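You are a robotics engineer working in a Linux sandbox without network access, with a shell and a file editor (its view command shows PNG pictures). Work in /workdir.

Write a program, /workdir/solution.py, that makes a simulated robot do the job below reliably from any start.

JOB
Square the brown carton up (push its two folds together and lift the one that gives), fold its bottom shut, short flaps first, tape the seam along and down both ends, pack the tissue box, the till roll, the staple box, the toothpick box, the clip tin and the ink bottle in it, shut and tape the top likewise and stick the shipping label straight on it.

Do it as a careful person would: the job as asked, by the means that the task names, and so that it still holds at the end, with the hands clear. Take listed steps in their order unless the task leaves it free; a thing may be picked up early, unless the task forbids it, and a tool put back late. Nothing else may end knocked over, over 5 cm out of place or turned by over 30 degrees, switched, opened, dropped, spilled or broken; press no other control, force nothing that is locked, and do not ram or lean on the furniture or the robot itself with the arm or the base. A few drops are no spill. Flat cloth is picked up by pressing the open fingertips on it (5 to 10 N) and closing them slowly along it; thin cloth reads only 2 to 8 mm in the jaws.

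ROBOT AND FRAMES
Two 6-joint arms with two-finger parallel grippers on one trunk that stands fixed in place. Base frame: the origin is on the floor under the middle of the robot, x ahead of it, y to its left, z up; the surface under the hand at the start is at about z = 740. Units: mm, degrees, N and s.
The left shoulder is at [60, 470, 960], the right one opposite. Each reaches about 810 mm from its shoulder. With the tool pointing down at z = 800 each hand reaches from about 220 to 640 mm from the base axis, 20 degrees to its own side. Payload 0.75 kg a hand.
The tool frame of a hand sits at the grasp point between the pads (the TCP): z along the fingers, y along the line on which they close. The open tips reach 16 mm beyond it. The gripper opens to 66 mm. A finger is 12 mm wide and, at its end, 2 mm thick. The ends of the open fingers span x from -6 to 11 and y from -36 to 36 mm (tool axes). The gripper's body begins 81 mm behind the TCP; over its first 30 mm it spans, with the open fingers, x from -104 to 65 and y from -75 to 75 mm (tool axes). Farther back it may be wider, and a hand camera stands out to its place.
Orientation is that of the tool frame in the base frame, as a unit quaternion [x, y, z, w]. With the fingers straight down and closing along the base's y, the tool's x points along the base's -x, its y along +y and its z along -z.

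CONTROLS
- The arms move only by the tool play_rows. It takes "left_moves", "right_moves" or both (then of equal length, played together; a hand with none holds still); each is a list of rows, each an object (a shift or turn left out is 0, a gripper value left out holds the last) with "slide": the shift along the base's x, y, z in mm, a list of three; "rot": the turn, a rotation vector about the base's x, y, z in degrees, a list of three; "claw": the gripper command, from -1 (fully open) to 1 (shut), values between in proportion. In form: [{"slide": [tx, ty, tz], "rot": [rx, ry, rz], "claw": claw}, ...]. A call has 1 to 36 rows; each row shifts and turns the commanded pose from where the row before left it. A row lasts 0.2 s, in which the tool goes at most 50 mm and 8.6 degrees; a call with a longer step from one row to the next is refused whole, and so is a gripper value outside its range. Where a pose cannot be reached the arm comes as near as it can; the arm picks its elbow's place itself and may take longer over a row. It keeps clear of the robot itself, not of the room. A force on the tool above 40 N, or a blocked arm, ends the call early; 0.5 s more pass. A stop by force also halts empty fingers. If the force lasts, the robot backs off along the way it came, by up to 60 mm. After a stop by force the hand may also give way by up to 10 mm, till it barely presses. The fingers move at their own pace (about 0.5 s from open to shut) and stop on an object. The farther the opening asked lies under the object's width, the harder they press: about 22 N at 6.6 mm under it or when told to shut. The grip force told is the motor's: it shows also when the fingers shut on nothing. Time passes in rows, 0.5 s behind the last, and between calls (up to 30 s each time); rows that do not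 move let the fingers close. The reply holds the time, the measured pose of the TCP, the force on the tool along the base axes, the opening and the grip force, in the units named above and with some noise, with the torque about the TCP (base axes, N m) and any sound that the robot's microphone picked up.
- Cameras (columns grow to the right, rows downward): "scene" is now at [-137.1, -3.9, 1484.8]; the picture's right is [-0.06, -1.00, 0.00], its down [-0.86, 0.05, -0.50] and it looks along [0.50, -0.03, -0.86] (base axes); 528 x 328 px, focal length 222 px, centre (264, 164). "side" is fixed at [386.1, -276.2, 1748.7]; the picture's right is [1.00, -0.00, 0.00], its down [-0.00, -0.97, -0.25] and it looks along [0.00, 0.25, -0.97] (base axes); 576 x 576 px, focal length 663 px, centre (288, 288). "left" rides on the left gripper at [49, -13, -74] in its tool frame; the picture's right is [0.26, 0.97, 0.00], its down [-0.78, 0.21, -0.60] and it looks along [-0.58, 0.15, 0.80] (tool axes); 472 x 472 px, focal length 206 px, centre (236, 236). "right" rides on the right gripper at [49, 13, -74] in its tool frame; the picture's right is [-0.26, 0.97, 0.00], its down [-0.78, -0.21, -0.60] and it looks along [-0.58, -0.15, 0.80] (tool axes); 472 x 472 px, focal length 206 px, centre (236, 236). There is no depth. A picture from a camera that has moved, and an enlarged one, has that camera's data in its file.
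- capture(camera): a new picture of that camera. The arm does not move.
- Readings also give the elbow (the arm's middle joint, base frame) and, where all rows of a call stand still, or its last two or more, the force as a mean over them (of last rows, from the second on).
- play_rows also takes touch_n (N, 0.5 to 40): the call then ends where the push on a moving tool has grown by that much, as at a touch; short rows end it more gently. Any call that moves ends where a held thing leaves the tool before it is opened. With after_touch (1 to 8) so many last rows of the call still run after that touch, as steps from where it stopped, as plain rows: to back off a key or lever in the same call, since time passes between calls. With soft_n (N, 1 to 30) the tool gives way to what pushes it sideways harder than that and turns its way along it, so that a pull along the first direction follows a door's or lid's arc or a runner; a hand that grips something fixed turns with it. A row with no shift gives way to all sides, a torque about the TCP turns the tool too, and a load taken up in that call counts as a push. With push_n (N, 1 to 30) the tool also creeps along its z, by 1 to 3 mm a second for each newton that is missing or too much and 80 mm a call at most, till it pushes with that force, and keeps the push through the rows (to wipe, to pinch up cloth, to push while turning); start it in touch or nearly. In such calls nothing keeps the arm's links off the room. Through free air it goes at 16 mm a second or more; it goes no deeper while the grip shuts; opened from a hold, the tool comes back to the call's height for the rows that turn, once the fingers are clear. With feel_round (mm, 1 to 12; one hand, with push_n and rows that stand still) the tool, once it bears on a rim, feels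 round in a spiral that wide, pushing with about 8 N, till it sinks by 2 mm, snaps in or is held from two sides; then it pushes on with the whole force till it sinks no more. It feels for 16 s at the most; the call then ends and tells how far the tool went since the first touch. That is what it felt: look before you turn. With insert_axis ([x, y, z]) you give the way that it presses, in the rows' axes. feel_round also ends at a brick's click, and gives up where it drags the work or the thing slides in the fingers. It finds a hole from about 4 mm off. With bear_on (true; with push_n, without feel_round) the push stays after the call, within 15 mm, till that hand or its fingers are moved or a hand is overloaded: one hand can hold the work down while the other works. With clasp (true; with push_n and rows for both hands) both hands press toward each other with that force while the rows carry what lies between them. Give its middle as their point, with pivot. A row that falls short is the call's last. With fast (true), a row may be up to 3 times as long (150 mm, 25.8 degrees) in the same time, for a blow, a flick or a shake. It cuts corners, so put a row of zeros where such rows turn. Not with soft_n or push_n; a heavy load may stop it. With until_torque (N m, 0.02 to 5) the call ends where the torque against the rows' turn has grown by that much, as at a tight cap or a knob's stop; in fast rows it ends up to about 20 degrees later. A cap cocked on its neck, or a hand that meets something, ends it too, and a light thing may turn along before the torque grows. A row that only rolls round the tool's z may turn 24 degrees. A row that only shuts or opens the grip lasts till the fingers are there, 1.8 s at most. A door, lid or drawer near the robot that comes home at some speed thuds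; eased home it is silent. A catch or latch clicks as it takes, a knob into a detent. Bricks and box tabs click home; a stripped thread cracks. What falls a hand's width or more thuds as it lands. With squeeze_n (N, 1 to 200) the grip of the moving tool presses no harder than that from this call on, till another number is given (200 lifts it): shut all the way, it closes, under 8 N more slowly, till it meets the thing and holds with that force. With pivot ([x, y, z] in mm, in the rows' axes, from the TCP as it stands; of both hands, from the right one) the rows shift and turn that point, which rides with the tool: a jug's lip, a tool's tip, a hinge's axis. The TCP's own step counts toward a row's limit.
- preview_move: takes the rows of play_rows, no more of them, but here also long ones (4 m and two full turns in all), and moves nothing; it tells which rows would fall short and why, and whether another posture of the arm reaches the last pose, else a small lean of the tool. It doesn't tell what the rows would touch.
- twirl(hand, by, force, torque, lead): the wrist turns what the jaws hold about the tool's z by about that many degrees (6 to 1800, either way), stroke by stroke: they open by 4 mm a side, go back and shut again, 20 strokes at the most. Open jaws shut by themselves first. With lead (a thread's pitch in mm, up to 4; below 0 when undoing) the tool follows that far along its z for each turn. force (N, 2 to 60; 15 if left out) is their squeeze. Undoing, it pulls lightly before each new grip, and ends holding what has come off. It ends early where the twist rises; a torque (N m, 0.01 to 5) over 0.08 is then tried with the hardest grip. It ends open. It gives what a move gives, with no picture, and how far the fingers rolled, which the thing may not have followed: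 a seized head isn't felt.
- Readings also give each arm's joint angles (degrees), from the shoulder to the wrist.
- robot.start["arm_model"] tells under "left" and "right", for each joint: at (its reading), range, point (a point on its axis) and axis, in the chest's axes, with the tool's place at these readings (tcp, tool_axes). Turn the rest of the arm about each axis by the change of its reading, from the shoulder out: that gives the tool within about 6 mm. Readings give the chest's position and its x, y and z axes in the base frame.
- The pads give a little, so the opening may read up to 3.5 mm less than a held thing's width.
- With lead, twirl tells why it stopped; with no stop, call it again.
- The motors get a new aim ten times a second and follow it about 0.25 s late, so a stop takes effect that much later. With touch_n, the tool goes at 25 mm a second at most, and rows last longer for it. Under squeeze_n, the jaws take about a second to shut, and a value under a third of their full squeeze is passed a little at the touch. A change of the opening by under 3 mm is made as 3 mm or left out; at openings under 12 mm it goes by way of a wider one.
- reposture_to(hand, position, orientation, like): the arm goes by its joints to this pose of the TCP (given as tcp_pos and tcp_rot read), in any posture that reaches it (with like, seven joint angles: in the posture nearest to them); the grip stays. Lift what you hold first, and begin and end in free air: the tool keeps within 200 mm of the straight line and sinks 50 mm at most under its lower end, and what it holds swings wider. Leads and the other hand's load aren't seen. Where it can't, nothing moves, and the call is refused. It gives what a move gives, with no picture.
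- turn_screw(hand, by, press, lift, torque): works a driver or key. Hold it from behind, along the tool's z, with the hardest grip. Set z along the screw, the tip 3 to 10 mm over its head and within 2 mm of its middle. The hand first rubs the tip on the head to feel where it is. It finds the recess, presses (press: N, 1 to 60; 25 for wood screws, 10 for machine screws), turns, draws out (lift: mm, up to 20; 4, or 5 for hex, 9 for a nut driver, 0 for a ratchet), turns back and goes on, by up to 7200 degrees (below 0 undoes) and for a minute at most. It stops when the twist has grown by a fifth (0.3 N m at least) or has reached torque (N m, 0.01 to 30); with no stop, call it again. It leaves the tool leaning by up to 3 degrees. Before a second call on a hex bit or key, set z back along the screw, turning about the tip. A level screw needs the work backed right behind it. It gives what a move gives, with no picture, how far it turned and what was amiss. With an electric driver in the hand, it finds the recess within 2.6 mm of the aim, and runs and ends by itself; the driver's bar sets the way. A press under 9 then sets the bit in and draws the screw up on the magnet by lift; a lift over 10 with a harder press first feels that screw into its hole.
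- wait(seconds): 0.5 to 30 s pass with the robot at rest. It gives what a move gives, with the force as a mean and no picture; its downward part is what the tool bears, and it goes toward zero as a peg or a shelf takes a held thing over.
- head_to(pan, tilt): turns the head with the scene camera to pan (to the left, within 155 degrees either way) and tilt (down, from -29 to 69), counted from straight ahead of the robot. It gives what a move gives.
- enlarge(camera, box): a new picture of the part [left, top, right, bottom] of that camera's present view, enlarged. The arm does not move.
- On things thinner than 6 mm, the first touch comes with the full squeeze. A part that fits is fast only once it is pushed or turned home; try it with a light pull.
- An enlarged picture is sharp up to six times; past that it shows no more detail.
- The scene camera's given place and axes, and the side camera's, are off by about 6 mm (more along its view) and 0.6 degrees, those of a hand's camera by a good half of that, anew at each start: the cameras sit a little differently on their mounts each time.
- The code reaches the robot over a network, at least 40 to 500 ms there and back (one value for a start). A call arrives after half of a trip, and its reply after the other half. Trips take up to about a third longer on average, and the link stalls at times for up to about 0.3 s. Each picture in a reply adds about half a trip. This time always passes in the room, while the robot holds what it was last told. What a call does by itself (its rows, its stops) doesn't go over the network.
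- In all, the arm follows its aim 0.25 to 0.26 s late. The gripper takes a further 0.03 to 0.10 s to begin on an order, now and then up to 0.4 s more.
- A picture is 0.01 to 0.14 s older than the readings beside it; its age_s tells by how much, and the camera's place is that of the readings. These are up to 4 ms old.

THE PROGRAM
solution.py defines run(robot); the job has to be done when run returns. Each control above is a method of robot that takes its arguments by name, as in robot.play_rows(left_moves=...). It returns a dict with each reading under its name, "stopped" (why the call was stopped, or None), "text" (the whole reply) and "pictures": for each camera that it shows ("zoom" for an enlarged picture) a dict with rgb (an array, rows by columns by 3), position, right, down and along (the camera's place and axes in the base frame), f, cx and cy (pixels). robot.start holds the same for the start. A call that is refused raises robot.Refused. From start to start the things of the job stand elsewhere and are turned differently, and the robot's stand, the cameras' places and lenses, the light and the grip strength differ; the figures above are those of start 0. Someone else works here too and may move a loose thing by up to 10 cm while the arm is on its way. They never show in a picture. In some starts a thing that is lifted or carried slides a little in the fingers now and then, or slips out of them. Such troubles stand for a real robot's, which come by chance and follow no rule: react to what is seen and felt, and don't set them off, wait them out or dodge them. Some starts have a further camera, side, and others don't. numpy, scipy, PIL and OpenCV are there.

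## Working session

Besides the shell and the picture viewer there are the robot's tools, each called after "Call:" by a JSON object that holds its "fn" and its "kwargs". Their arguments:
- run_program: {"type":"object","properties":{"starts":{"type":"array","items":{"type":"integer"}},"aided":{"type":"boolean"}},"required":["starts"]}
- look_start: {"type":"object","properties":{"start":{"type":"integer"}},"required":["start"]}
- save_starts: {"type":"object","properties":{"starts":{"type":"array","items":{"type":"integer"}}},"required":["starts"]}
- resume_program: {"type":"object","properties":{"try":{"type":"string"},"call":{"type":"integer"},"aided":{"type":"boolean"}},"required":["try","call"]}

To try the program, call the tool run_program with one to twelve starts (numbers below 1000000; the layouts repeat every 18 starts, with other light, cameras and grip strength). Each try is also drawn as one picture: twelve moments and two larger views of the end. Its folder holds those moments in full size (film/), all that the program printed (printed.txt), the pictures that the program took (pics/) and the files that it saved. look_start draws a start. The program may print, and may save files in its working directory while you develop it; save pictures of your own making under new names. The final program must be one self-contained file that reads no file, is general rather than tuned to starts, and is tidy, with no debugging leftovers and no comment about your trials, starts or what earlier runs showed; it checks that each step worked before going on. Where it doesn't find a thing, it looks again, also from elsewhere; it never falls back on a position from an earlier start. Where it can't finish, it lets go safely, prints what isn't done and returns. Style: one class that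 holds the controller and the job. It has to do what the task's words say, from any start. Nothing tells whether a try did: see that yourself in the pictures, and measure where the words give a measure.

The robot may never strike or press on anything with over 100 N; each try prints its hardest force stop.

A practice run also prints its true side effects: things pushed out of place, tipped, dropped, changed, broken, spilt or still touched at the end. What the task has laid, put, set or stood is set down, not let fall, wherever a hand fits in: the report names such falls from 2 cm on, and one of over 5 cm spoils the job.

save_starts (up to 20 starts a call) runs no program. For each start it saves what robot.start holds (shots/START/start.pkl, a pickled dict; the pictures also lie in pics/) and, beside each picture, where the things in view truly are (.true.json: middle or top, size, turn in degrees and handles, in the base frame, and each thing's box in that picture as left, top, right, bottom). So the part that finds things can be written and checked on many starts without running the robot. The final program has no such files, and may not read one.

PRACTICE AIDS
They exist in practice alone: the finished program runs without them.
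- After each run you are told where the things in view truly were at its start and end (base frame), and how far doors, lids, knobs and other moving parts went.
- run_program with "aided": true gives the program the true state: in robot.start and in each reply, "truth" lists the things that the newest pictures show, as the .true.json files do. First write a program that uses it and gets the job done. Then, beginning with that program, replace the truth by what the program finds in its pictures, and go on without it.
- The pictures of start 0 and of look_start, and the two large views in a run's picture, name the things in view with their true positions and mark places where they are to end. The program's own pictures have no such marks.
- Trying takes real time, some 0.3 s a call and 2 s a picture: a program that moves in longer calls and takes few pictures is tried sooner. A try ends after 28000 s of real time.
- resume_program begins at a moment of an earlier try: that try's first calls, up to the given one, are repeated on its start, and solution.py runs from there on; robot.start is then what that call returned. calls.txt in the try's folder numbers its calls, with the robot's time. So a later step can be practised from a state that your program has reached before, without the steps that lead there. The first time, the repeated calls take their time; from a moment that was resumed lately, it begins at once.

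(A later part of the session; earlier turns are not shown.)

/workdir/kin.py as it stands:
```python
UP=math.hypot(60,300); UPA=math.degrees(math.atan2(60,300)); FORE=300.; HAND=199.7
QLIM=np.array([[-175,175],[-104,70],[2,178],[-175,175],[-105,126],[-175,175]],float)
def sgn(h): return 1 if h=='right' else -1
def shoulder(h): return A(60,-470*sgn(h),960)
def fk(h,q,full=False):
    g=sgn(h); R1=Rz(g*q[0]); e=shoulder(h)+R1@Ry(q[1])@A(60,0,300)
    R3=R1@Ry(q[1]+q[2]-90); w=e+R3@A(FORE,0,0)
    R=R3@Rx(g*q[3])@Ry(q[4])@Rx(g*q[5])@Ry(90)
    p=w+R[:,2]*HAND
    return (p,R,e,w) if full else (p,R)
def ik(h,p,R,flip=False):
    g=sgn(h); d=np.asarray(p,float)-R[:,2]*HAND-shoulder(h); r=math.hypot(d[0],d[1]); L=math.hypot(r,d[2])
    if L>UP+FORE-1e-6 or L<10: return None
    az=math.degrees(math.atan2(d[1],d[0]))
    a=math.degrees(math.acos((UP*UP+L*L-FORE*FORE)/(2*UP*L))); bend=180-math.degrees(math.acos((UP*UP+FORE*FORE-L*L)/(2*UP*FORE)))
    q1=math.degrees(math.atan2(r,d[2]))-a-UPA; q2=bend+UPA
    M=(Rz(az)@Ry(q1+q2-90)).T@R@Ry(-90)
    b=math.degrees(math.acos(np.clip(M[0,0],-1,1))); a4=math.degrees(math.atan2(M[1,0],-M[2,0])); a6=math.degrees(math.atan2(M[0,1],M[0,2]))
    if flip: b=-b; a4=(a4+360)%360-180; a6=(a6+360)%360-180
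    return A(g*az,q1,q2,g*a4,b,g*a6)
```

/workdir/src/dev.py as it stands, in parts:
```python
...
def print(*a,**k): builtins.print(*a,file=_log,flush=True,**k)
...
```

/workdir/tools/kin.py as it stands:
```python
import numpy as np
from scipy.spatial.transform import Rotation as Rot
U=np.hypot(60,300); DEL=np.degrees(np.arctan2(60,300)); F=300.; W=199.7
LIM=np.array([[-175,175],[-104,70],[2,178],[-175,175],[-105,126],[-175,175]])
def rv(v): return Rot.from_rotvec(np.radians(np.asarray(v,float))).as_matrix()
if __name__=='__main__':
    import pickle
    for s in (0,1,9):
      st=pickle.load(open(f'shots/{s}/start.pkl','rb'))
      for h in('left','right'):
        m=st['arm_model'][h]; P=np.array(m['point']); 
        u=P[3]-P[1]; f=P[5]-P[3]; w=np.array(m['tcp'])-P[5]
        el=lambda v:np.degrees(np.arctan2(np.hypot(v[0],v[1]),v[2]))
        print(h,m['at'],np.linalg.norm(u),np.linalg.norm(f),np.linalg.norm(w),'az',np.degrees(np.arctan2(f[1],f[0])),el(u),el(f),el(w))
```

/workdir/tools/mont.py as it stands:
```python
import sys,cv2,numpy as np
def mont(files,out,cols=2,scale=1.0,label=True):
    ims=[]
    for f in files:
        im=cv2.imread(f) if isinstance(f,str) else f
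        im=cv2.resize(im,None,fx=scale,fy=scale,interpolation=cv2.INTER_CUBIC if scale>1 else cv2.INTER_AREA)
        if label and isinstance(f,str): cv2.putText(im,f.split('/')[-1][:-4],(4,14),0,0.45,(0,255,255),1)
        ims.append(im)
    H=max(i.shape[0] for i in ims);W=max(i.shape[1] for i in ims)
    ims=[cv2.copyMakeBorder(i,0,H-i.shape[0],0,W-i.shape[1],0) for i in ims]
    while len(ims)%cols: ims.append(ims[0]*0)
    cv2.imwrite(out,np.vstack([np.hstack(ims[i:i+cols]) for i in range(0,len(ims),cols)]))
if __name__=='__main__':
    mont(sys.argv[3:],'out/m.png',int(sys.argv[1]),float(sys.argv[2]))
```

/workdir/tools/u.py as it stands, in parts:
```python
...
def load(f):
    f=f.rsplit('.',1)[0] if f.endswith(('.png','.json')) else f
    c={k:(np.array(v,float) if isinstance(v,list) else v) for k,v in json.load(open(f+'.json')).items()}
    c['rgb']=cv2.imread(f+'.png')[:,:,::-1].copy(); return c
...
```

View /workdir/start0/pics/000_side.png

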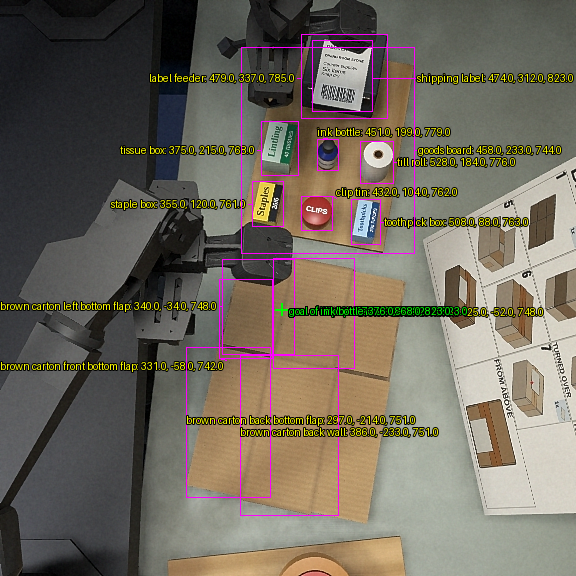

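View /workdir/start0/pics/000_scene.png

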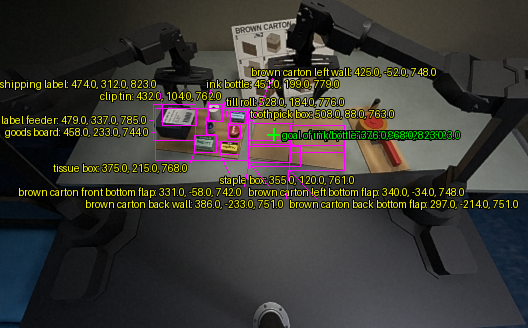

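```bash
cd /workdir && for r in 014 019 020 024 025 029; do echo "=== $r"; awk '/^def run\(robot\)/{c++} c==1' runs/${r}_start0/solution.py | grep -v '^_run=run' | cut -c1-260; head -c 300 runs/${r}_start0/calls.txt | head -1; done
```

```text
=== 014
def run(robot):
    b=Dev(robot); b.cal0()
    t=b.thing('brown carton'); O=A(*t['centre'][:2],740); C=Rz(t['yaw']); u,v=C[:,0],C[:,1]
    W=lambda a,c,z: O+C@A(a,c,z)
    RL=axes(-Z+.25*u,v); RR=axes(-Z-.35*u,-v)
    pt=A(-6,0,16); b.point={h:pt for h in HANDS}
    tip=lambda R,p:(p-R@pt,R)
    at=lambda h:C.T@(b.pose(h)[0]+b.pose(h)[1]@pt-O)
    b.call('head_to',pan=-5,tilt=50)
    b.follow({'left':[tip(RL,W(-112,0,160)),tip(RL,W(-112,0,14))],'right':[tip(RR,W(274,0,160)),tip(RR,W(274,0,14))]},step=40,swing=7.5,claw={'left':0.3,'right':0.3}); b.settle(*HANDS); b.show()
    b.follow({'left':[tip(RL,W(-112,0,-2))],'right':[tip(RR,W(274,0,-1))]},step=5); b.show(); print(at('left'),at('right'))
    z0=at('right')[2]-12*.33
    b.zoomat('left',b.pose('left')[0]+RL@pt,40); b.zoomat('right',b.pose('right')[0]+RR@pt,40)
    b.save()
    for z in (7,8.5,10,11.5):
        b.push={h:np.zeros(3) for h in HANDS}
        b.follow({'left':[tip(RL,W(-112,0,-2))],'right':[tip(RR,W(270,0,z0+z))]}); b.settle('right',within=.7)
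        b.move('right',*tip(RR,W(256,0,z0+z)),step=5); b.show(f'z={z}'); print(at('left'),at('right')-Z*z0)
        for F in (7,14):
            b.push={'left':u*F-Z*3,'right':-u*F}
            b.follow({h:[b.goal[h]] for h in HANDS},hold=1)
        b.show(f'F={F}'); b.cs(); print(at('left'),at('right')-Z*z0)
        b.shift('right',Z*20-u*3,step=4); b.show(); b.cs(); print(at('left'),at('right')-Z*z0)
        if b.thing('brown carton left wall')['now']>3: break
        b.shift('right',-Z*20+u*3,step=7)
    b.zoomat('scene',O+u*80,150); b.cs(); b.cap('right'); b.cap('left'); b.save()
1 1.3 s head_to
=== 019
def run(robot):
    b=Dev(robot); b.cal0()
    t=b.thing('brown carton'); O=A(*t['centre'][:2],740); C=Rz(t['yaw']); u,v=C[:,0],C[:,1]
    W=lambda a,c,z: O+C@A(a,c,z)
    RL=axes(-Z+.3*u,-v); RR=axes(-Z-.45*u,v)
    pt=A(5.5,0,16); b.point={h:pt for h in HANDS}
    tip=lambda R,p:(p-R@pt,R)
    at=lambda h:C.T@(b.pose(h)[0]+b.pose(h)[1]@pt-O)
    b.call('head_to',pan=-5,tilt=50)
    b.follow({'left':[tip(RL,W(-109,0,160)),tip(RL,W(-109,0,14))],'right':[tip(RR,W(274,0,160)),tip(RR,W(274,0,14))]},step=40,swing=7.5,claw={'left':1,'right':1}); b.settle(*HANDS); b.show()
    b.follow({'left':[tip(RL,W(-109,0,-1))],'right':[tip(RR,W(274,0,1))]},step=5); b.show(); print(at('left'),at('right'))
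    z0=at('right')[2]-11*.41
    for z in (10.5,11.5,9.5):
        b.move('right',*tip(RR,W(270,0,z0+z))); b.settle('right',within=.7)
        b.move('right',*tip(RR,W(260,0,z0+z)),step=5); b.show(f'z={z}'); print(at('left'),at('right')-Z*z0)
        for F in (7,14):
            b.push={'left':u*F-Z*3,'right':-u*F}
            b.follow({h:[b.goal[h]] for h in HANDS},hold=1)
        b.show(f'F={F}'); b.cs(); print(at('left'),at('right')-Z*z0)
        b.shift('right',Z*20-u*3,step=4); b.show(); b.cs(); print(at('left'),at('right')-Z*z0)
        if b.thing('brown carton left wall')['now']>3: break
        b.shift('right',-Z*20+u*3,step=7)
        b.push={'left':-Z*3,'right':-u*0}
        b.follow({h:[b.goal[h]] for h in HANDS})
    else: return
    t=b.thing('brown carton'); O=A(*t['centre'][:2],740)
    for a,F in ((16,9),(24,7),(35,5),(45,4),(55,3),(65,3),(75,2),(85,2),(95,2),(105,2),(115,2)):
        b.push={'left':u*F-Z*3,'right':-u*F}
        b.follow({'left':[b.goal['left']],'right':[tip(RR,W(105+160*cos(a),0,3+160*sin(a)))]},step=8)
        b.show(f'a={a}'); b.cs(); print(at('left'),at('right'))
        if a==65: b.save()
    b.zoomat('scene',O+u*50+Z*50,170); b.cs(); b.save()
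    for k in range(4):
        b.shift('right',u*22+Z*(12 if k<1 else 0),step=8); b.cs()
    b.zoomat('scene',O+u*50+Z*50,170); b.cs(); b.save()
1 1.3 s head_to
=== 020
def run(robot):
    b=Dev(robot,STATE)
    t=b.thing('brown carton'); O=A(*t['centre'][:2],740); C=Rz(t['yaw']); u,v=C[:,0],C[:,1]
    W=lambda a,c,z: O+C@A(a,c,z)
    RR=axes(-Z-.35*u,-v)
    pt=A(-6,0,16); b.point={h:pt for h in HANDS}
    tip=lambda R,p:(p-R@pt,R)
    at=lambda h:C.T@(b.pose(h)[0]+b.pose(h)[1]@pt-O)
    for th,al,tl,sh in ((60,5,18,0),(70,12,26,5),(80,20,34,15),(90,26,42,25),(100,30,48,30),(110,32,52,30)):
        b.push={'left':u*1.5,'right':-u*1.5}; a=th-al
        b.follow({'left':[tip(axes(-Z*cos(tl)+u*sin(tl),v),W(sh+105-210*cos(al),0,210*sin(al)))],'right':[tip(RR,W(sh+105+160*cos(a),4,3+160*sin(a)))]},step=6)
        b.show(f'th={th}'); b.cs(); print(at('left'),at('right'))
        if th==90: b.zoomat('scene',O+u*50+Z*100,190); b.cs(); b.save()
    b.zoomat('scene',O+u*50+Z*100,190); b.cs(); b.save()
    for th,al,tl,sh in ((100,30,48,30),(90,26,42,25),(80,20,34,15),(70,12,26,5),(60,5,18,0)):
        b.push={'left':u*0,'right':-u*0}; a=th-al
        b.follow({'left':[tip(axes(-Z*cos(tl)+u*sin(tl),v),W(sh+105-210*cos(al),0,210*sin(al)))],'right':[tip(RR,W(sh+105+160*cos(a),4,3+160*sin(a)))]},step=6)
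        b.show(f'th={th}'); b.cs(); print(at('left'),at('right'))
    b.zoomat('scene',O+u*50+Z*100,190); b.cs(); b.save()
1 1.3 s head_to
=== 024
def run(robot):
    b=Dev(robot,STATE)
    O=A(421,-72,740); C=Rz(-103); u,v=C[:,0],C[:,1]
    W=lambda a,c,z: O+C@A(a,c,z)
    pt=A(-6,0,16); b.point={h:pt for h in HANDS}
    tip=lambda R,p:(p-R@pt,R)
    def go(th,al,tl,tr,sh,F):
        b.push={'left':u*F,'right':-u*F}; a=th-al
        b.follow({'left':[tip(axes(-Z*cos(tl)+u*sin(tl),v),W(sh+105-210*cos(al),0,210*sin(al)))],'right':[tip(axes(-Z*cos(tr)-u*sin(tr),-v),W(sh+105+160*cos(a),4,3+160*sin(a)))]},step=6)
        b.show(th); b.cs()
    L=[(120,42,54,30,30),(130,55,56,40,30),(135,60,58,45,30)]
    for l in L: go(*l,1.5)
    b.zoomat('scene',O+u*120+Z*150,220); b.cs(); b.save()
    for l in L[-2::-1]+[(110,32,52,20,30),(100,20,44,20,30),(92,8,44,20,30),(85,3,44,20,30)]: go(*l,.7)
    b.shift('right',u*60,step=8); b.cs()
    b.zoomat('scene',O+u*120+Z*150,220); b.save()
1 1.3 s head_to
=== 025
def run(robot):
    b=Dev(robot,STATE)
    O=A(421,-72,740); C=Rz(-103); u,v=C[:,0],C[:,1]
    pt=A(-6,0,16); tip=lambda R,p:(p-R@pt,R)
    P={h:b.goal[h][0]+b.goal[h][1]@pt for h in HANDS}; mid=(P['left']+P['right'])/2; half=norm(P['left']-P['right'])/2
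    def go(c,yaw,roll,tl,tr,F,half=half):
        M=Rz(yaw)@Rx(-roll); u,v,w=M.T
        b.push={'left':u*F,'right':-u*F}
        b.follow({'left':[tip(axes(-w*cos(tl)+u*sin(tl),v),c-u*half)],'right':[tip(axes(-w*cos(tr)-u*sin(tr),-v),c+u*half)]},step=10,swing=4)
        b.show(roll); b.cs()
    go(mid+Z*30,-103,0,65,45,4)
    c=A(400,-130,975)
    go(c,-100,0,75,55,4)
    go(c,-96,30,90,75,4)
    go(c,-93,60,100,95,4)
    go(c,-90,90,110,110,4)
    b.zoomat('scene',c,220); b.save()
    c=A(420,-130,872)
    go(c,-90,90,110,110,4)
    for hf in (85,100,115,130,145): go(c,-90,90,110,110,0,hf)
    b.zoomat('scene',c,220); b.cs(); b.save()
1 1.3 s head_to
=== 029
def run(robot):
    b=Dev(robot,STATE)
    pt=A(-6,0,16); tip=lambda R,p:(p-R@pt,R)
    P={h:b.goal[h][0]+b.goal[h][1]@pt for h in HANDS}; half=norm(P['left']-P['right'])/2
    def go(c,yaw,roll,tl,tr,F,half=half):
        M=Rz(yaw)@Rx(-roll); u,v,w=M.T
        b.push={'left':u*F,'right':-u*F}
        b.follow({'left':[tip(axes(-w*cos(tl)+u*sin(tl),v),c-u*half)],'right':[tip(axes(-w*cos(tr)-u*sin(tr),-v),c+u*half)]},step=12,swing=5)
    go(A(410,-130,975),-42,90,60,135,4)
    c=A(410,-130,876)
    go(c,-42,90,60,135,3); b.cs()
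    go(c,-42,90,60,110,0,150); b.cs()
    b.follow({h:[(b.goal[h][0]+Z*120,b.goal[h][1])] for h in HANDS},claw={h:1 for h in HANDS})
    b.cap('side'); b.cs()
    pt=A(0,0,16); b.point={h:pt for h in HANDS}
    H={};N={};R={}
    for h in HANDS:
        H[h],a,_=b.hinge(h+' bottom'); n=N[h]=np.cross(a,Z); R[h]=axes(-Z*cos(25)+n*sin(25),n*side(h)); print(H[h],n)
    qs={h:inverse(h,*tip(R[h],H[h]-N[h]*60+Z*70)) for h in HANDS}; print(qs,b.posture)
    b.swing_to(qs); b.follow({h:[tip(R[h],H[h]-N[h]*12+Z*60)] for h in HANDS}); b.settle(*HANDS); b.cs(); b.save()
    for ang in (10,30,50,70,90,70,50,30,60,90,105,120,135,110,80,50):
        r=np.interp(ang,[0,90,130],[58,55,42])
        b.follow({h:[tip(R[h],H[h]+(N[h]*sin(ang)+Z*cos(ang))*r+(Z*sin(ang)-N[h]*cos(ang))*5)] for h in HANDS},step=8); b.show(ang); b.cs()
    b.zoomat('scene',A(420,-130,900),200); b.cs(); b.save()
1 1.3 s head_to
```

```bash
cd /workdir && for r in 037 041 043 044; do echo "=== $r"; awk '/^def run\(robot\)/{c++} c==1' runs/${r}_start0/solution.py | grep -v '^_run=run' | cut -c1-260; done
```

```text
=== 037
def run(robot):
    b=Dev(robot,STATE)
    tip=lambda R,p:(p-R[:,2]*16,R)
    def frame():
        t=b.thing('brown carton inside'); return A(*t['top'][:2],918),Rz(t['yaw'])
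    O,C=frame(); u,v=C[:,0],C[:,1]
    W=lambda a,c,z: O+C@A(a,c,z)
    up=lambda pose,d:(pose[0]+d,pose[1])
    def near(h,R): return min((R,R@Rz(180)),key=lambda R:norm(turn_of(R@b.goal[h][1].T)))
    arc=lambda s,c,r,a,off=5:W(s*(105-r*sin(a)+off*cos(a)),c,r*cos(a)+off*sin(a))
    arcl=lambda s,c,r,a,off=6:W(c,s*(80-r*sin(a)+off*cos(a)),3.5+r*cos(a)+off*sin(a))
    RL=axes(-Z*cos(40)+u*sin(40),v); RR=near('right',axes(-Z,u)); print(b.posture, RR[:,0],RL[:,0])
    L=lambda a:tip(RL,arc(-1,-10,42,a)); Rr=lambda a:tip(RR,arc(1,15,71,a)-u*34)
    b.follow({h:[up(b.goal[h],Z*50+u*30*side(h))] for h in HANDS})
    b.follow({'left':[up(L(50),Z*30)],'right':[up(Rr(50),Z*60+u*30)]},claw={'right':-1})
    b.follow({'left':[L(a) for a in(50,70,90,105,105,105)],'right':[Rr(a) for a in(50,55,60,75,90,110)]},step=8); b.show(); b.zoomat('scene',O,170); b.cs()
    RL2=axes(-Z*cos(45)+Rz(-35)@X*sin(45),Rz(55)@X)
    L2=lambda a:tip(RL2,arcl(-1,-10,55,a))
    b.follow({'left':[L(90),up(L(90),Z*30-u*60),up(L2(-30),Z*50-u*60),L2(-30),L2(-10)]}); b.show(); b.zoomat('scene',O,170); b.cs(); b.save()
    for a in(15,35,55):
        b.follow({'left':[L2(a)]},step=6); b.show(a); b.cs()
    b.zoomat('scene',O,170); b.cs(); b.save()
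    b.shift('right',Z*130); b.zoomat('scene',O,170); b.cs(); b.save()
    O,C=frame(); u,v=C[:,0],C[:,1]
    RR2=near('right',axes(-Z*cos(20)-u*sin(20),u))
    R2=lambda a:tip(RR2,arcl(1,10,55,a))
    b.follow({'right':[up(R2(-20),Z*55),R2(-20)]},claw={'right':1})
    for a in(15,40,65,92):
        b.follow({'right':[R2(a)],'left':[L2(max(a,55))]},step=6); b.show(a); b.cs()
    b.zoomat('scene',O,170); b.save()
    b.follow({'right':[R2(65),R2(35),up(R2(20),Z*50)],'left':[L2(65),L2(35),up(L2(10),-v*30)]},step=10); b.zoomat('scene',O,170); b.cs(); b.save()
=== 041
def run(robot):
    b=Dev(robot,STATE)
    def frame():
        t=b.thing('brown carton inside'); return A(*t['top'][:2],918),Rz(t['yaw'])
    O,C=frame(); u,v=C[:,0],C[:,1]
    W=lambda a,c,z: O+C@A(a,c,z)
    arcl=lambda s,c,r,a,off=2:W(c,s*(80-r*sin(a)+off*cos(a)),3.5+r*cos(a)+off*sin(a))
    b.shift('left',-v*20+Z*40)
    R0=axes(-Z*cos(58)+u*sin(58),v)
    L=lambda a:tip(turn(-u*a)@R0,arcl(-1,-55,55,a))
    b.follow({'left':[up(L(0),Z*45-u*20)]},claw={'left':0.2}); b.settle('left'); b.follow({'left':[L(0)]},step=10)
    p,R=b.goal['right']; b.move('right',*tip(turn(-u*12)@R,p+R[:,2]*16-Z*8)); b.grip('left',0); b.show(); b.zoomat('scene',O,170); b.save()
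    for a in(0,10,20,35,50,60):
        b.push['left']=min(a/2,5)*v*cos(a)-Z*7; b.push['right']=-min(a/2,4)*v*cos(a)-Z*5
        b.follow({'left':[L(a)],'right':[b.goal['right']]},step=6); b.show(a); b.cs()
    b.zoomat('scene',O,170); b.cs(); b.save()
    b.push['right']=Z*0; b.push['left']=-Z*7; b.follow({'right':[up(b.goal['right'],Z*60)],'left':[L(60)]}); b.move('right',b.goal['right'][0]+Z*70,lean(40,15,b.goal['right'][1][:,1])); b.show(); b.zoomat('scene',O,170); b.cs(); b.save()
=== 043
def run(robot):
    b=Dev(robot,STATE)
    def frame():
        t=b.thing('brown carton inside'); return A(*t['top'][:2],918),Rz(t['yaw'])
    O,C=frame(); u,v=C[:,0],C[:,1]
    W=lambda a,c,z: O+C@A(a,c,z)
    arcl=lambda s,c,r,a,off=2:W(c,s*(80-r*sin(a)+off*cos(a)),3.5+r*cos(a)+off*sin(a))
    R0=axes(-Z*cos(45)-u*sin(45),v)
    Rr=lambda a:tip(turn(u*a)@R0,arcl(1,50,55,a))
    b.follow({'right':[up(Rr(0),Z*45+u*20)]},claw={'right':0.2}); b.settle('right'); b.follow({'right':[Rr(0)]},step=10); b.grip('right',0); print(b.posture)
    b.push['right']=-Z*5
    b.follow({'right':[Rr(a) for a in(0,20,40,55,68)]},step=8); b.show(); b.zoomat('scene',O,170); b.cs()
    b.push['right']=Z*0; b.follow({'right':[Rr(50),Rr(35)]},step=10); b.grip('right',20); b.shift('right',-b.goal['right'][1][:,2]*60); b.cs()
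    RP=axes(-Z*cos(20)-u*sin(20),v)
    P=lambda a:tip(RP,arcl(1,25,68,a,5)-v*34)
    b.follow({'right':[up(P(20),Z*30)]},claw={'right':-1}); b.follow({'right':[P(20),P(40),P(66)]},step=8); b.show(); b.zoomat('scene',O,170); b.cs(); b.save()
    b.push['left']=Z*0; b.grip('left',16); b.shift('left',-b.goal['left'][1][:,2]*70); b.cs()
    b.push['right']=-Z*12; b.follow({'right':[tip(RP,W(25,0,10))]},step=8); b.show(); b.zoomat('scene',O,170); b.cs(); b.save()
    O,C=frame(); u,v=C[:,0],C[:,1]
    RH=axes(-Z*cos(45)+u*sin(45),v)
    b.follow({'left':[tip(RH,W(-60,0,50))]},claw={'left':-0.3}); b.follow({'left':[tip(RH,W(-60,0,12))]},step=8)
    b.push['left']=-Z*14; b.move('left'); b.push['right']=Z*0; b.shift('right',Z*60+u*60); b.show(); b.zoomat('scene',O,170); b.cs(); b.save()
    G=A(381,-464,777); C=Rz(5); gx,gy=C[:,0],C[:,1]
    R=lambda a:axes(gx*cos(a)-Z*sin(a),gy)
    P=G+C@A(-90,-17,0)
    T=lambda p,a:(p-R(a)[:,2]*10,R(a))
    b.move('right',*T(P+Z*200,60)); b.move('right',*T(P+Z*40,60)); b.settle('right'); b.move('right',*T(P,60),step=10); b.settle('right')
    print(b.grip('right',0))
    nose=G+C@A(153,-17,-29); r0=P-nose
    b.load['right']=(Z*2,A(0,0,10))
    b.follow({'right':[T(nose+turn(gy*a)@r0-gx*a*1.0,max(a,60)) for a in (20,40,60,75,90)]},step=12)
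    b.load['right']=(Z*4,A(0,0,130))
    b.shift('right',Z*60,step=10); b.cap('right'); b.gs(); print(b.pose('right')); b.save()
=== 044
def run(robot):
    b=Dev(robot,STATE)
    O=A(401,-136,925); C=Rz(-80); u,v=C[:,0],C[:,1]; W=lambda a,c,z:O+C@A(a,c,z)
    ROL=A(0,-33,241.5); b.point['right']=ROL
    def G(p,lean,r=0):
        R=turn(u*r)@axes(-Z*cos(lean)-u*sin(lean),-u); return p-R@ROL,R
    b.shift('right',Z*130-X*60)
    b.move('right',*G(W(60,0,70),30)); b.move('right',*G(W(20,0,22),30)); b.settle('right'); b.show('above'); b.save()
    b.push['right']=-Z*7; b.move('right',*G(W(20,0,12),30),step=3,hold=2); b.show('press'); b.zoomat('left',W(20,0,10),60)
    for a in(40,60,80,100):
        b.move('right',*G(W(a,0,12),30),step=5); b.show(a)
    b.zoomat('left',W(70,0,10),70); b.zoomat('scene',W(50,0,0),120); b.gs(); b.cs(); b.save()
    print([ {k:v for k,v in t.items() if k!='box'} for t in b.reply['truth'] if 'tape' in t['name']])
    b.push['right']=Z*0; b.move('right',*G(W(110,0,60),30),step=6); b.show('lift'); b.zoomat('scene',W(50,0,0),120); b.gs(); b.save()
```

```bash
cd /workdir && ls runs/043_start0/pics runs/049_start0/pics runs/025_start0/pics runs/014_start0/pics runs/032_start0/pics; cat runs/014_start0/log.txt | cut -c1-200; cat runs/019_start0/log.txt | cut -c1-200 | head -40; cat runs/049_start0/printed.txt | head -30
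```

```text
runs/014_start0/pics:
000_left.json
000_left.png
000_right.json
000_right.png
000_scene.json
000_scene.png
000_side.json
000_side.png
009_zoom.json
009_zoom.png
010_zoom.json
010_zoom.png
042_scene.json
042_scene.png
043_zoom.json
043_zoom.png
044_right.json
044_right.png
045_left.json
045_left.png

runs/025_start0/pics:
076_zoom.json
076_zoom.png
084_zoom.json
084_zoom.png
093_zoom.json
093_zoom.png

runs/032_start0/pics:
000_left.json
000_left.png
000_right.json
000_right.png
000_scene.json
000_scene.png
000_side.json
000_side.png
002_scene.json
002_scene.png
012_scene.json
012_scene.png
013_zoom.json
013_zoom.png
015_zoom.json
015_zoom.png
018_zoom.json
018_zoom.png
020_zoom.json
020_zoom.png
022_zoom.json
022_zoom.png
025_right.json
025_right.png

runs/043_start0/pics:
151_zoom.json
151_zoom.png
158_zoom.json
158_zoom.png
165_zoom.json
165_zoom.png
170_zoom.json
170_zoom.png
175_zoom.json
175_zoom.png
185_right.json
185_right.png

runs/049_start0/pics:
216_zoom.json
216_zoom.png
223_zoom.json
223_zoom.png
225_zoom.json
225_zoom.png
226_zoom.json
226_zoom.png
[5]  | l e=[-0.4  1.6 -1.1] r=0.6 F=[ 2 -2 -4] op=23 | r e=[-1.1  0.4 -0.4] r=0.8 F=[-1 -2 -6] op=23
[6]  | l e=[ 1.3 -2.   6.9] r=0.8 F=[-4  5  4] op=23 | r e=[0.6 1.4 4.2] r=0.6 F=[-11  -6  23] op=23
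[-110.2    1.8    5. ] [272.5   0.2   3.2]
CHECKPOINT 8 
[13] z=7 | l e=[ 1.3 -2.   6.9] r=0.8 F=[-4  5  4] op=23 | r e=[-0.7 -2.1 -2.1] r=0.5 F=[-5 -3  2] op=23
[-110.2    1.8    5. ] [258.2  -0.2   4.8]
[15] F=14 | l e=[ 0.6 -4.   5.1] r=1.7 F=[10 14  7] op=23 | r e=[ 0.3 -1.  -1.9] r=1.0 F=[ -7 -20   5] op=23
       [421.0, -71.0, 742.0] yaw=-102.0 tilt=0  in[377.0, -61.0, 824.0] yaw=-102.0 tilt=None Bw=178 Lb=0 Lt=0 Lw=2 Rw=2 
[-107.9    1.6    3.4] [257.    0.6   5.1]
[16]  | l e=[ 0.  -3.8  4.7] r=1.7 F=[ 9 13  7] op=23 | r e=[-0.9 -3.1 -2.5] r=1.8 F=[ -5 -20  -7] op=23
       [421.0, -70.0, 747.0] yaw=-102.0 tilt=3  in[378.0, -57.0, 829.0] yaw=-102.0 tilt=None Bw=178 Lb=0 Lt=0 Lw=2 Rw=2 
[-107.9    1.     2.9] [256.2  -0.2  24.5]
[22] z=8.5 | l e=[ -8.8 -11.2   4.6] r=1.5 F=[ 8 -3  3] op=23 | r e=[  3.3 -11.8  -0.3] r=1.1 F=[ -7 -13   3] op=23
[-98.9  -6.3   2.8] [266.9   5.9   8.1]
[24] F=14 | l e=[-2.  -4.1  4.2] r=1.7 F=[ 9 13  6] op=23 | r e=[ 2.3 -1.9  1.3] r=0.9 F=[ -8 -22   2] op=23
       [420.0, -71.0, 743.0] yaw=-101.0 tilt=1  in[377.0, -61.0, 825.0] yaw=-101.0 tilt=None Bw=178 Lb=0 Lt=0 Lw=2 Rw=2 
[-107.2   -1.1    2.5] [257.4   2.8   9.8]
[25]  | l e=[-1.3 -3.5  4.2] r=1.8 F=[ 1 21  5] op=23 | r e=[ 2.8 -3.7  0.9] r=1.2 F=[ -6 -22  -6] op=23
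       [421.0, -70.0, 749.0] yaw=-101.0 tilt=4  in[378.0, -56.0, 830.0] yaw=-101.0 tilt=None Bw=178 Lb=0 Lt=0 Lw=2 Rw=2 
[-108.    -0.4    2.5] [256.    3.8  29.5]
[31] z=10 | l e=[-5.  -7.2  6.3] r=1.0 F=[-6 10  2] op=23 | r e=[ 4.4 -7.3 -0.6] r=0.8 F=[-6 -7  2] op=23
[-103.8   -3.4    4.5] [262.3   6.1   9.4]
[33] F=14 | l e=[-3.5 -4.5  4.7] r=1.2 F=[-6 25  5] op=23 | r e=[ 5.3 -3.7  0.4] r=1.2 F=[ -7 -21   3] op=23
       [418.0, -72.0, 742.0] yaw=-102.0 tilt=0  in[375.0, -62.0, 823.0] yaw=-102.0 tilt=None Bw=178 Lb=0 Lt=0 Lw=2 Rw=2 
[-106.6   -2.5    2.9] [258.5   6.3  10.4]
[34]  | l e=[-2.9 -4.1  4.8] r=1.3 F=[-4 25  6] op=23 | r e=[ 7.  -4.1  1.9] r=1.7 F=[ -2 -21  -5] op=23
       [419.0, -71.0, 742.0] yaw=-102.0 tilt=0  in[376.0, -62.0, 823.0] yaw=-102.0 tilt=None Bw=170 Lb=0 Lt=0 Lw=10 Rw=10 
[-107.1   -2.     3. ] [255.4   8.1  32. ]
       [419.0, -71.0, 742.0] yaw=-102.0 tilt=0  in[376.0, -62.0, 823.0] yaw=-102.0 tilt=None Bw=170 Lb=0 Lt=0 Lw=10 Rb=-0 
CHECKPOINT 38 
[5]  | l e=[-0.7 -0.6 -1.4] r=0.3 F=[ 6 -5 -5] op=0 | r e=[-0.7  1.  -0. ] r=0.6 F=[ 1 -1 -4] op=0
[6]  | l e=[ 0.9 -3.3  6.4] r=1.1 F=[-2  3  4] op=0 | r e=[0.9 2.  1.1] r=0.5 F=[-5 -2  8] op=0
[-105.8    1.8    5.6] [271.8   0.3   2.2]
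[11] z=10.5 | l e=[ 4.  -0.6  6.4] r=1.2 F=[-2  4  6] op=0 | r e=[ 4.6 -8.   2.2] r=1.5 F=[-6 -9  4] op=0
[-109.     4.3    5.6] [266.8   6.6  12.8]
[13] F=14 | l e=[-26.1 -33.7  12. ] r=4.2 F=[0 6 3] op=0 | r e=[ 1.1 13.4  4.6] r=1.7 F=[-3 -5 -2] op=0
       [422.0, -53.0, 744.0] yaw=-101.0 tilt=1  in[379.0, -43.0, 825.0] yaw=-101.0 tilt=None Bw=178 Fb=0 Ft=0 Lb=0 Lt=-0 Lw=2 
[-69.7 -18.7  11.7] [246.3  -1.5  15.5]
[14]  | l e=[-30.7 -38.4  14.9] r=4.7 F=[ 0  8 10] op=0 | r e=[-0.9 15.2  2.4] r=1.9 F=[-2 -8 -9] op=0
       [423.0, -49.0, 749.0] yaw=-100.0 tilt=4  in[380.0, -36.0, 830.0] yaw=-100.0 tilt=None Bw=178 Fb=0 Ft=0 Lb=0 Lt=-0 Lw=2 
[-64.1 -22.3  14.7] [241.9  -4.2  33.2]
[21] z=11.5 | l e=[-36.6 -40.1  11.1] r=4.8 F=[-1 -8  7] op=0 | r e=[ 0.7 -0.4 -0.5] r=0.3 F=[-4 -3  3] op=0
[-61.5 -28.   10.7] [260.3   0.8  11. ]
[23] F=14 | l e=[-43.6 -48.3  12.1] r=5.5 F=[-4  6  4] op=0 | r e=[-2.  22.4  3.6] r=1.9 F=[-1  0  1] op=0
       [423.0, -45.0, 742.0] yaw=-100.0 tilt=0  in[379.0, -38.0, 823.0] yaw=-100.0 tilt=None Bb=0 Bw=178 Fb=0 Ft=0 Lb=0 Lt=0 Lw=2 
[-51.6 -33.2  11.9] [238.2  -7.   15.4]
[24]  | l e=[-43.6 -48.3  12.1] r=5.5 F=[-3  6  3] op=0 | r e=[-0.3 22.4  6.2] r=2.4 F=[-1 -1 -6] op=0
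       [423.0, -45.0, 742.0] yaw=-100.0 tilt=0  in[379.0, -38.0, 823.0] yaw=-100.0 tilt=None Bb=0 Bw=178 Fb=0 Ft=0 Lb=0 Lt=0 Lw=2 
[-51.6 -33.2  11.9] [234.7  -5.4  38.1]
[28] z=9.5 | l e=[-34.7 -38.7  11.8] r=4.6 F=[-4 -5  8] op=0 | r e=[ 1.3 -1.5  1.4] r=0.4 F=[-6 -2  4] op=0
[-63.3 -26.4  11.4] [261.2   1.6  10.9]
[30] F=14 | l e=[-43.9 -49.6  13.1] r=5.7 F=[-1  1  2] op=0 | r e=[-1.  20.8  4.8] r=2.0 F=[-3 -1  0] op=0
       [427.0, -42.0, 742.0] yaw=-101.0 tilt=0  in[383.0, -33.0, 823.0] yaw=-101.0 tilt=None Bw=178 Fb=0 Ft=0 Lb=0 Lt=0 Lw=2 
[-50.3 -33.2  12.9] [239.5  -5.6  14.7]
[31]  | l e=[-44.2 -49.4  13. ] r=5.7 F=[-3  4  2] op=0 | r e=[-1.1 20.9  6.2] r=2.5 F=[-2 -1 -6] op=0
       [427.0, -42.0, 742.0] yaw=-101.0 tilt=0  in[383.0, -33.0, 823.0] yaw=-101.0 tilt=None Bw=178 Fb=0 Ft=0 Lb=0 Lt=0 Lw=2 
[-50.4 -33.5  12.9] [236.4  -5.8  36.1]
```

```bash
cd /workdir && python3 - <<'E'
import json
t=json.load(open('shots/0/pics/000_scene.true.json')) if False else None
import glob
f=glob.glob('shots/0/**/*side*.true.json',recursive=True)
print(f)
for x in json.load(open(f[0]))['things']: print({k:v for k,v in x.items() if k!='box'})
E
cat tools/cal1.py | head -80
```

```text
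['shots/0/pics/000_side.true.json']
{'name': 'brown carton', 'centre': [420.0, -77.0, 742.0], 'size': [210.0, 101.0, 4.0], 'yaw': -102.0, 'tilt': 0, 'foot_top_z': [740.0, 743.0]}
{'name': 'tissue box', 'centre': [375.0, 215.0, 768.0], 'size': [70.0, 46.0, 40.0], 'yaw': 78.0, 'tilt': 0, 'foot_top_z': [748.0, 788.0]}
{'name': 'brown carton inside', 'top': [376.0, -68.0, 823.0], 'size': [198.0, 148.0], 'yaw': -102.0}
{'name': 'till roll', 'centre': [528.0, 184.0, 776.0], 'size': [45.0, 45.0, 57.0], 'yaw': -12.0, 'tilt': 0, 'foot_top_z': [748.0, 805.0]}
{'name': 'staple box', 'centre': [355.0, 120.0, 761.0], 'size': [64.0, 38.0, 26.0], 'yaw': 78.0, 'tilt': 0, 'foot_top_z': [748.0, 774.0]}
{'name': 'toothpick box', 'centre': [508.0, 88.0, 763.0], 'size': [60.0, 34.0, 30.0], 'yaw': 78.0, 'tilt': 0, 'foot_top_z': [748.0, 778.0]}
{'name': 'clip tin', 'centre': [432.0, 104.0, 762.0], 'size': [48.0, 47.0, 28.0], 'yaw': -12.0, 'tilt': 0, 'foot_top_z': [748.0, 776.0]}
{'name': 'ink bottle', 'centre': [451.0, 199.0, 779.0], 'size': [32.0, 31.0, 63.0], 'yaw': -12.0, 'tilt': 0, 'foot_top_z': [748.0, 811.0]}
{'name': 'shipping label', 'centre': [474.0, 312.0, 823.0], 'size': [76.0, 114.0, 0.0], 'yaw': -12.0, 'tilt': 0, 'foot_top_z': [822.0, 824.0]}
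{'name': 'goods board', 'centre': [458.0, 233.0, 744.0], 'size': [230.0, 340.0, 8.0], 'yaw': -12.0, 'tilt': 0, 'foot_top_z': [740.0, 748.0]}
{'name': 'label feeder', 'centre': [479.0, 337.0, 785.0], 'size': [120.0, 118.0, 75.0], 'yaw': -12.0, 'tilt': 0, 'foot_top_z': [748.0, 823.0]}
{'name': 'brown carton left bottom flap', 'centre': [340.0, -34.0, 748.0], 'handles': [[303.0, -52.0, 749.0]], 'moves': 'turns', 'axis': [-0.21, -0.98, 0.03], 'pivot': [380.0, -43.0, 748.0], 'now': 0.0, 'shut_open': [90.0, 0.0]}
{'name': 'brown carton front bottom flap', 'centre': [331.0, -58.0, 742.0], 'handles': [[306.0, -18.0, 742.0]], 'moves': 'turns', 'axis': [0.21, 0.98, 0.0], 'pivot': [370.0, -66.0, 742.0], 'now': 0.0, 'shut_open': [90.0, 0.0]}
{'name': 'brown carton back bottom flap', 'centre': [297.0, -214.0, 751.0], 'handles': [[258.0, -241.0, 751.0]], 'moves': 'turns', 'axis': [-0.21, -0.98, 0.0], 'pivot': [337.0, -223.0, 751.0], 'now': 0.0, 'shut_open': [90.0, 0.0]}
{'name': 'brown carton left wall', 'centre': [425.0, -52.0, 748.0], 'moves': 'turns', 'axis': [-0.98, 0.21, 0.0], 'pivot': [408.0, -131.0, 749.0], 'now': 2.0, 'shut_open': [90.0, 0.0]}
{'name': 'brown carton back wall', 'centre': [386.0, -233.0, 751.0], 'moves': 'turns', 'axis': [-0.98, 0.21, 0.0], 'pivot': [364.0, -336.0, 749.0], 'now': 178.0, 'shut_open': [90.0, 0.0]}
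import sys; sys.path.insert(0,'tools')
from u import *
from mont import mont
from scipy.optimize import least_squares
from scipy.ndimage import map_coordinates, gaussian_filter1d
import math
unit=lambda v:np.asarray(v,float)/np.linalg.norm(v)
exec(open('kin.py').read())
logR=lambda R:np.degrees(Rot.from_matrix(R).as_rotvec())
T=3.5
def panels(ang=2,fl=np.zeros(8)):
    # returns list of (R, centre, half)
    c,s=math.cos(math.radians(ang)),math.sin(math.radians(ang))
    H=[A(-105,0,T),A(105,0,T),A(105+160*c,0,T+160*s),A(-105+160*c,0,T+160*s)]
    out=[]
    for i in range(4):
        a,b=H[i],H[(i+1)%4]; e=unit(b-a); n=np.cross(e,A(0,1,0)); L=np.linalg.norm(b-a); hv=50.5 if i%2==0 else 47
        R=np.column_stack([e,A(0,1,0),n]); m=(a+b)/2
        out.append((R,m-n*T/2,A(L/2,hv,T/2)))
        for k,sg in enumerate((-1,1)):
            Rf=R@Rx(sg*fl[i+4*k]); out.append((Rf,m+A(0,sg*hv,0)+Rf@A(0,sg*40,-T/2),A(L/2-3,40,T/2)))
    return out
def hits(bx,o,d):
    tmin=np.full(len(d),np.inf)
    for R,c,h in bx:
        oo=(o-c)@R; dd=d@R; dd=np.where(abs(dd)<1e-9,1e-9,dd)
        t1=(-h-oo)/dd; t2=(h-oo)/dd; lo=np.minimum(t1,t2).max(1); hi=np.maximum(t1,t2).min(1)
        tmin=np.where((lo<hi)&(lo>0),np.minimum(tmin,lo),tmin)
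    return tmin
def edges(bx,step=8):
    P=[];D=[]
    for R,c,h in bx:
        for ax in range(3):
            if h[ax]<5: continue
            o=[i for i in range(3) if i!=ax]; n=max(2,int(2*h[ax]/step))
            for s1 in(-1,1):
                for s2 in(-1,1):
                    L=np.zeros((n,3)); L[:,ax]=np.linspace(-h[ax]+3,h[ax]-3,n); L[:,o[0]]=s1*h[o[0]]; L[:,o[1]]=s2*h[o[1]]
                    P.append(c+L@R.T); D.append(np.tile(R[:,ax],(n,1)))
    return np.vstack(P),np.vstack(D)
def sil(bx,c):
    P,D=edges(bx); uv=proj(c,P); t=proj(c,P+D)-uv; t/=np.linalg.norm(t,axis=1)[:,None]; n=np.c_[-t[:,1],t[:,0]]
    a=np.isfinite(hits(bx,c['position'],ray(c,uv+.15*n))); b=np.isfinite(hits(bx,c['position'],ray(c,uv-.15*n)))
    a2=np.isfinite(hits(bx,c['position'],ray(c,uv+8*n))); b2=np.isfinite(hits(bx,c['position'],ray(c,uv-8*n)))
    k=(a!=b)&(a2!=b2); n=np.where(a[:,None],-n,n)
    H,W=c['rgb'].shape[:2]; k&=(uv[:,0]>4)&(uv[:,0]<W-4)&(uv[:,1]>4)&(uv[:,1]<H-4)&((P-c['position'])@c['along']>20)
    return P[k],n[k]
def moved(c,x):
    R=rv(x[3:6]); d=dict(c); d['position']=c['position']+x[:3]
    for k in('right','down','along'): d[k]=R@c[k]
    return d
def fit(c,bx,rads=(22,14,8,5,3,3)):
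    f=cv2.GaussianBlur(c['rgb'].astype(np.float32),(0,0),.6); S=(f[...,0]-f[...,2])/(f.sum(2)+25); V=f.mean(2)
    x=np.zeros(6)
    for rad in rads:
        cc=moved(c,x); P,n=sil(bx,cc); uv=proj(cc,P); ts=np.arange(-rad-3,rad+3.1,.5)
        pts=uv[:,None]+ts[None,:,None]*n[:,None]-.5
        pr=map_coordinates(S,[pts[...,1],pts[...,0]],order=1,mode='nearest'); pv=map_coordinates(V,[pts[...,1],pts[...,0]],order=1,mode='nearest')
        g=-gaussian_filter1d(pr,1.5,axis=1,order=1); g[:,:6]=0; g[:,-6:]=0; j=g.argmax(1); ii=np.arange(len(j)); j=j.clip(6,len(ts)-7)
        ok=(pr[ii,j-6]-pr[ii,j+6]>.08)&(pv[ii,j+6]>35)&(pr[ii,j+6]<.07)
        sub=(g[ii,j-1]-g[ii,j+1])/(2*(g[ii,j-1]-2*g[ii,j]+g[ii,j+1])-1e-12)
        Q=uv+n*(ts[j]+.5*sub.clip(-1,1))[:,None]
        res=lambda x:np.r_[((proj(moved(c,x),P[ok])-Q[ok])*n[ok]).sum(1),x[:3]/40,x[3:]/8]
        x=least_squares(res,x,loss='cauchy',f_scale=max(.5,rad/8)).x
    r=res(x)[:-6]
    return x,Q[ok],proj(moved(c,x),P),np.median(abs(r)),(abs(r)<1).sum()
if __name__=='__main__':
  ims=[]
  for run in sys.argv[1:]:
    O,yaw,data=pickle.load(open(run+'/cal.pkl','rb')); C=Rz(yaw)
    bx=[(C@R,O+C@c,h) for R,c,h in panels()]; out=[]
    for d in data:
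        c=d[2]; x,Q,U,med,ni=fit(c,bx)
        im=c['rgb'][:,:,::-1].copy()
        for q in U: cv2.circle(im,(int(q[0]),int(q[1])),1,(0,255,0),-1)
        ims.append(im)
        if d[0]=='scene': print('scene',x,round(med,2),ni); continue
        p,R=d[3]; dR=rv(x[3:]); pt=c['position']+x[:3]+dR@(p-c['position']); q=np.delete(d[1],2)
        qt=ik(d[0],pt,dR@R)
        print(d[0][0],q.round().astype(int),'dtcp',pt-p,'drot',x[3:],'tool',R.T@x[3:],'dq',None if qt is None else qt-q,round(med,2),ni)
```

```bash
cd /workdir && cat tools/mont.py; python3 tools/mont.py 3 1 runs/014_start0/pics/009_zoom.png runs/014_start0/pics/010_zoom.png runs/025_start0/pics/084_zoom.png runs/043_start0/pics/175_zoom.png runs/032_start0/pics/013_zoom.png runs/049_start0/pics/216_zoom.png
```

```text
import sys,cv2,numpy as np
def mont(files,out,cols=2,scale=1.0,label=True):
    ims=[]
    for f in files:
        im=cv2.imread(f) if isinstance(f,str) else f
        im=cv2.resize(im,None,fx=scale,fy=scale,interpolation=cv2.INTER_CUBIC if scale>1 else cv2.INTER_AREA)
        if label and isinstance(f,str): cv2.putText(im,f.split('/')[-1][:-4],(4,14),0,0.45,(0,255,255),1)
        ims.append(im)
    H=max(i.shape[0] for i in ims);W=max(i.shape[1] for i in ims)
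    ims=[cv2.copyMakeBorder(i,0,H-i.shape[0],0,W-i.shape[1],0) for i in ims]
    while len(ims)%cols: ims.append(ims[0]*0)
    cv2.imwrite(out,np.vstack([np.hstack(ims[i:i+cols]) for i in range(0,len(ims),cols)]))
if __name__=='__main__':
    mont(sys.argv[3:],'out/m.png',int(sys.argv[1]),float(sys.argv[2]))
```

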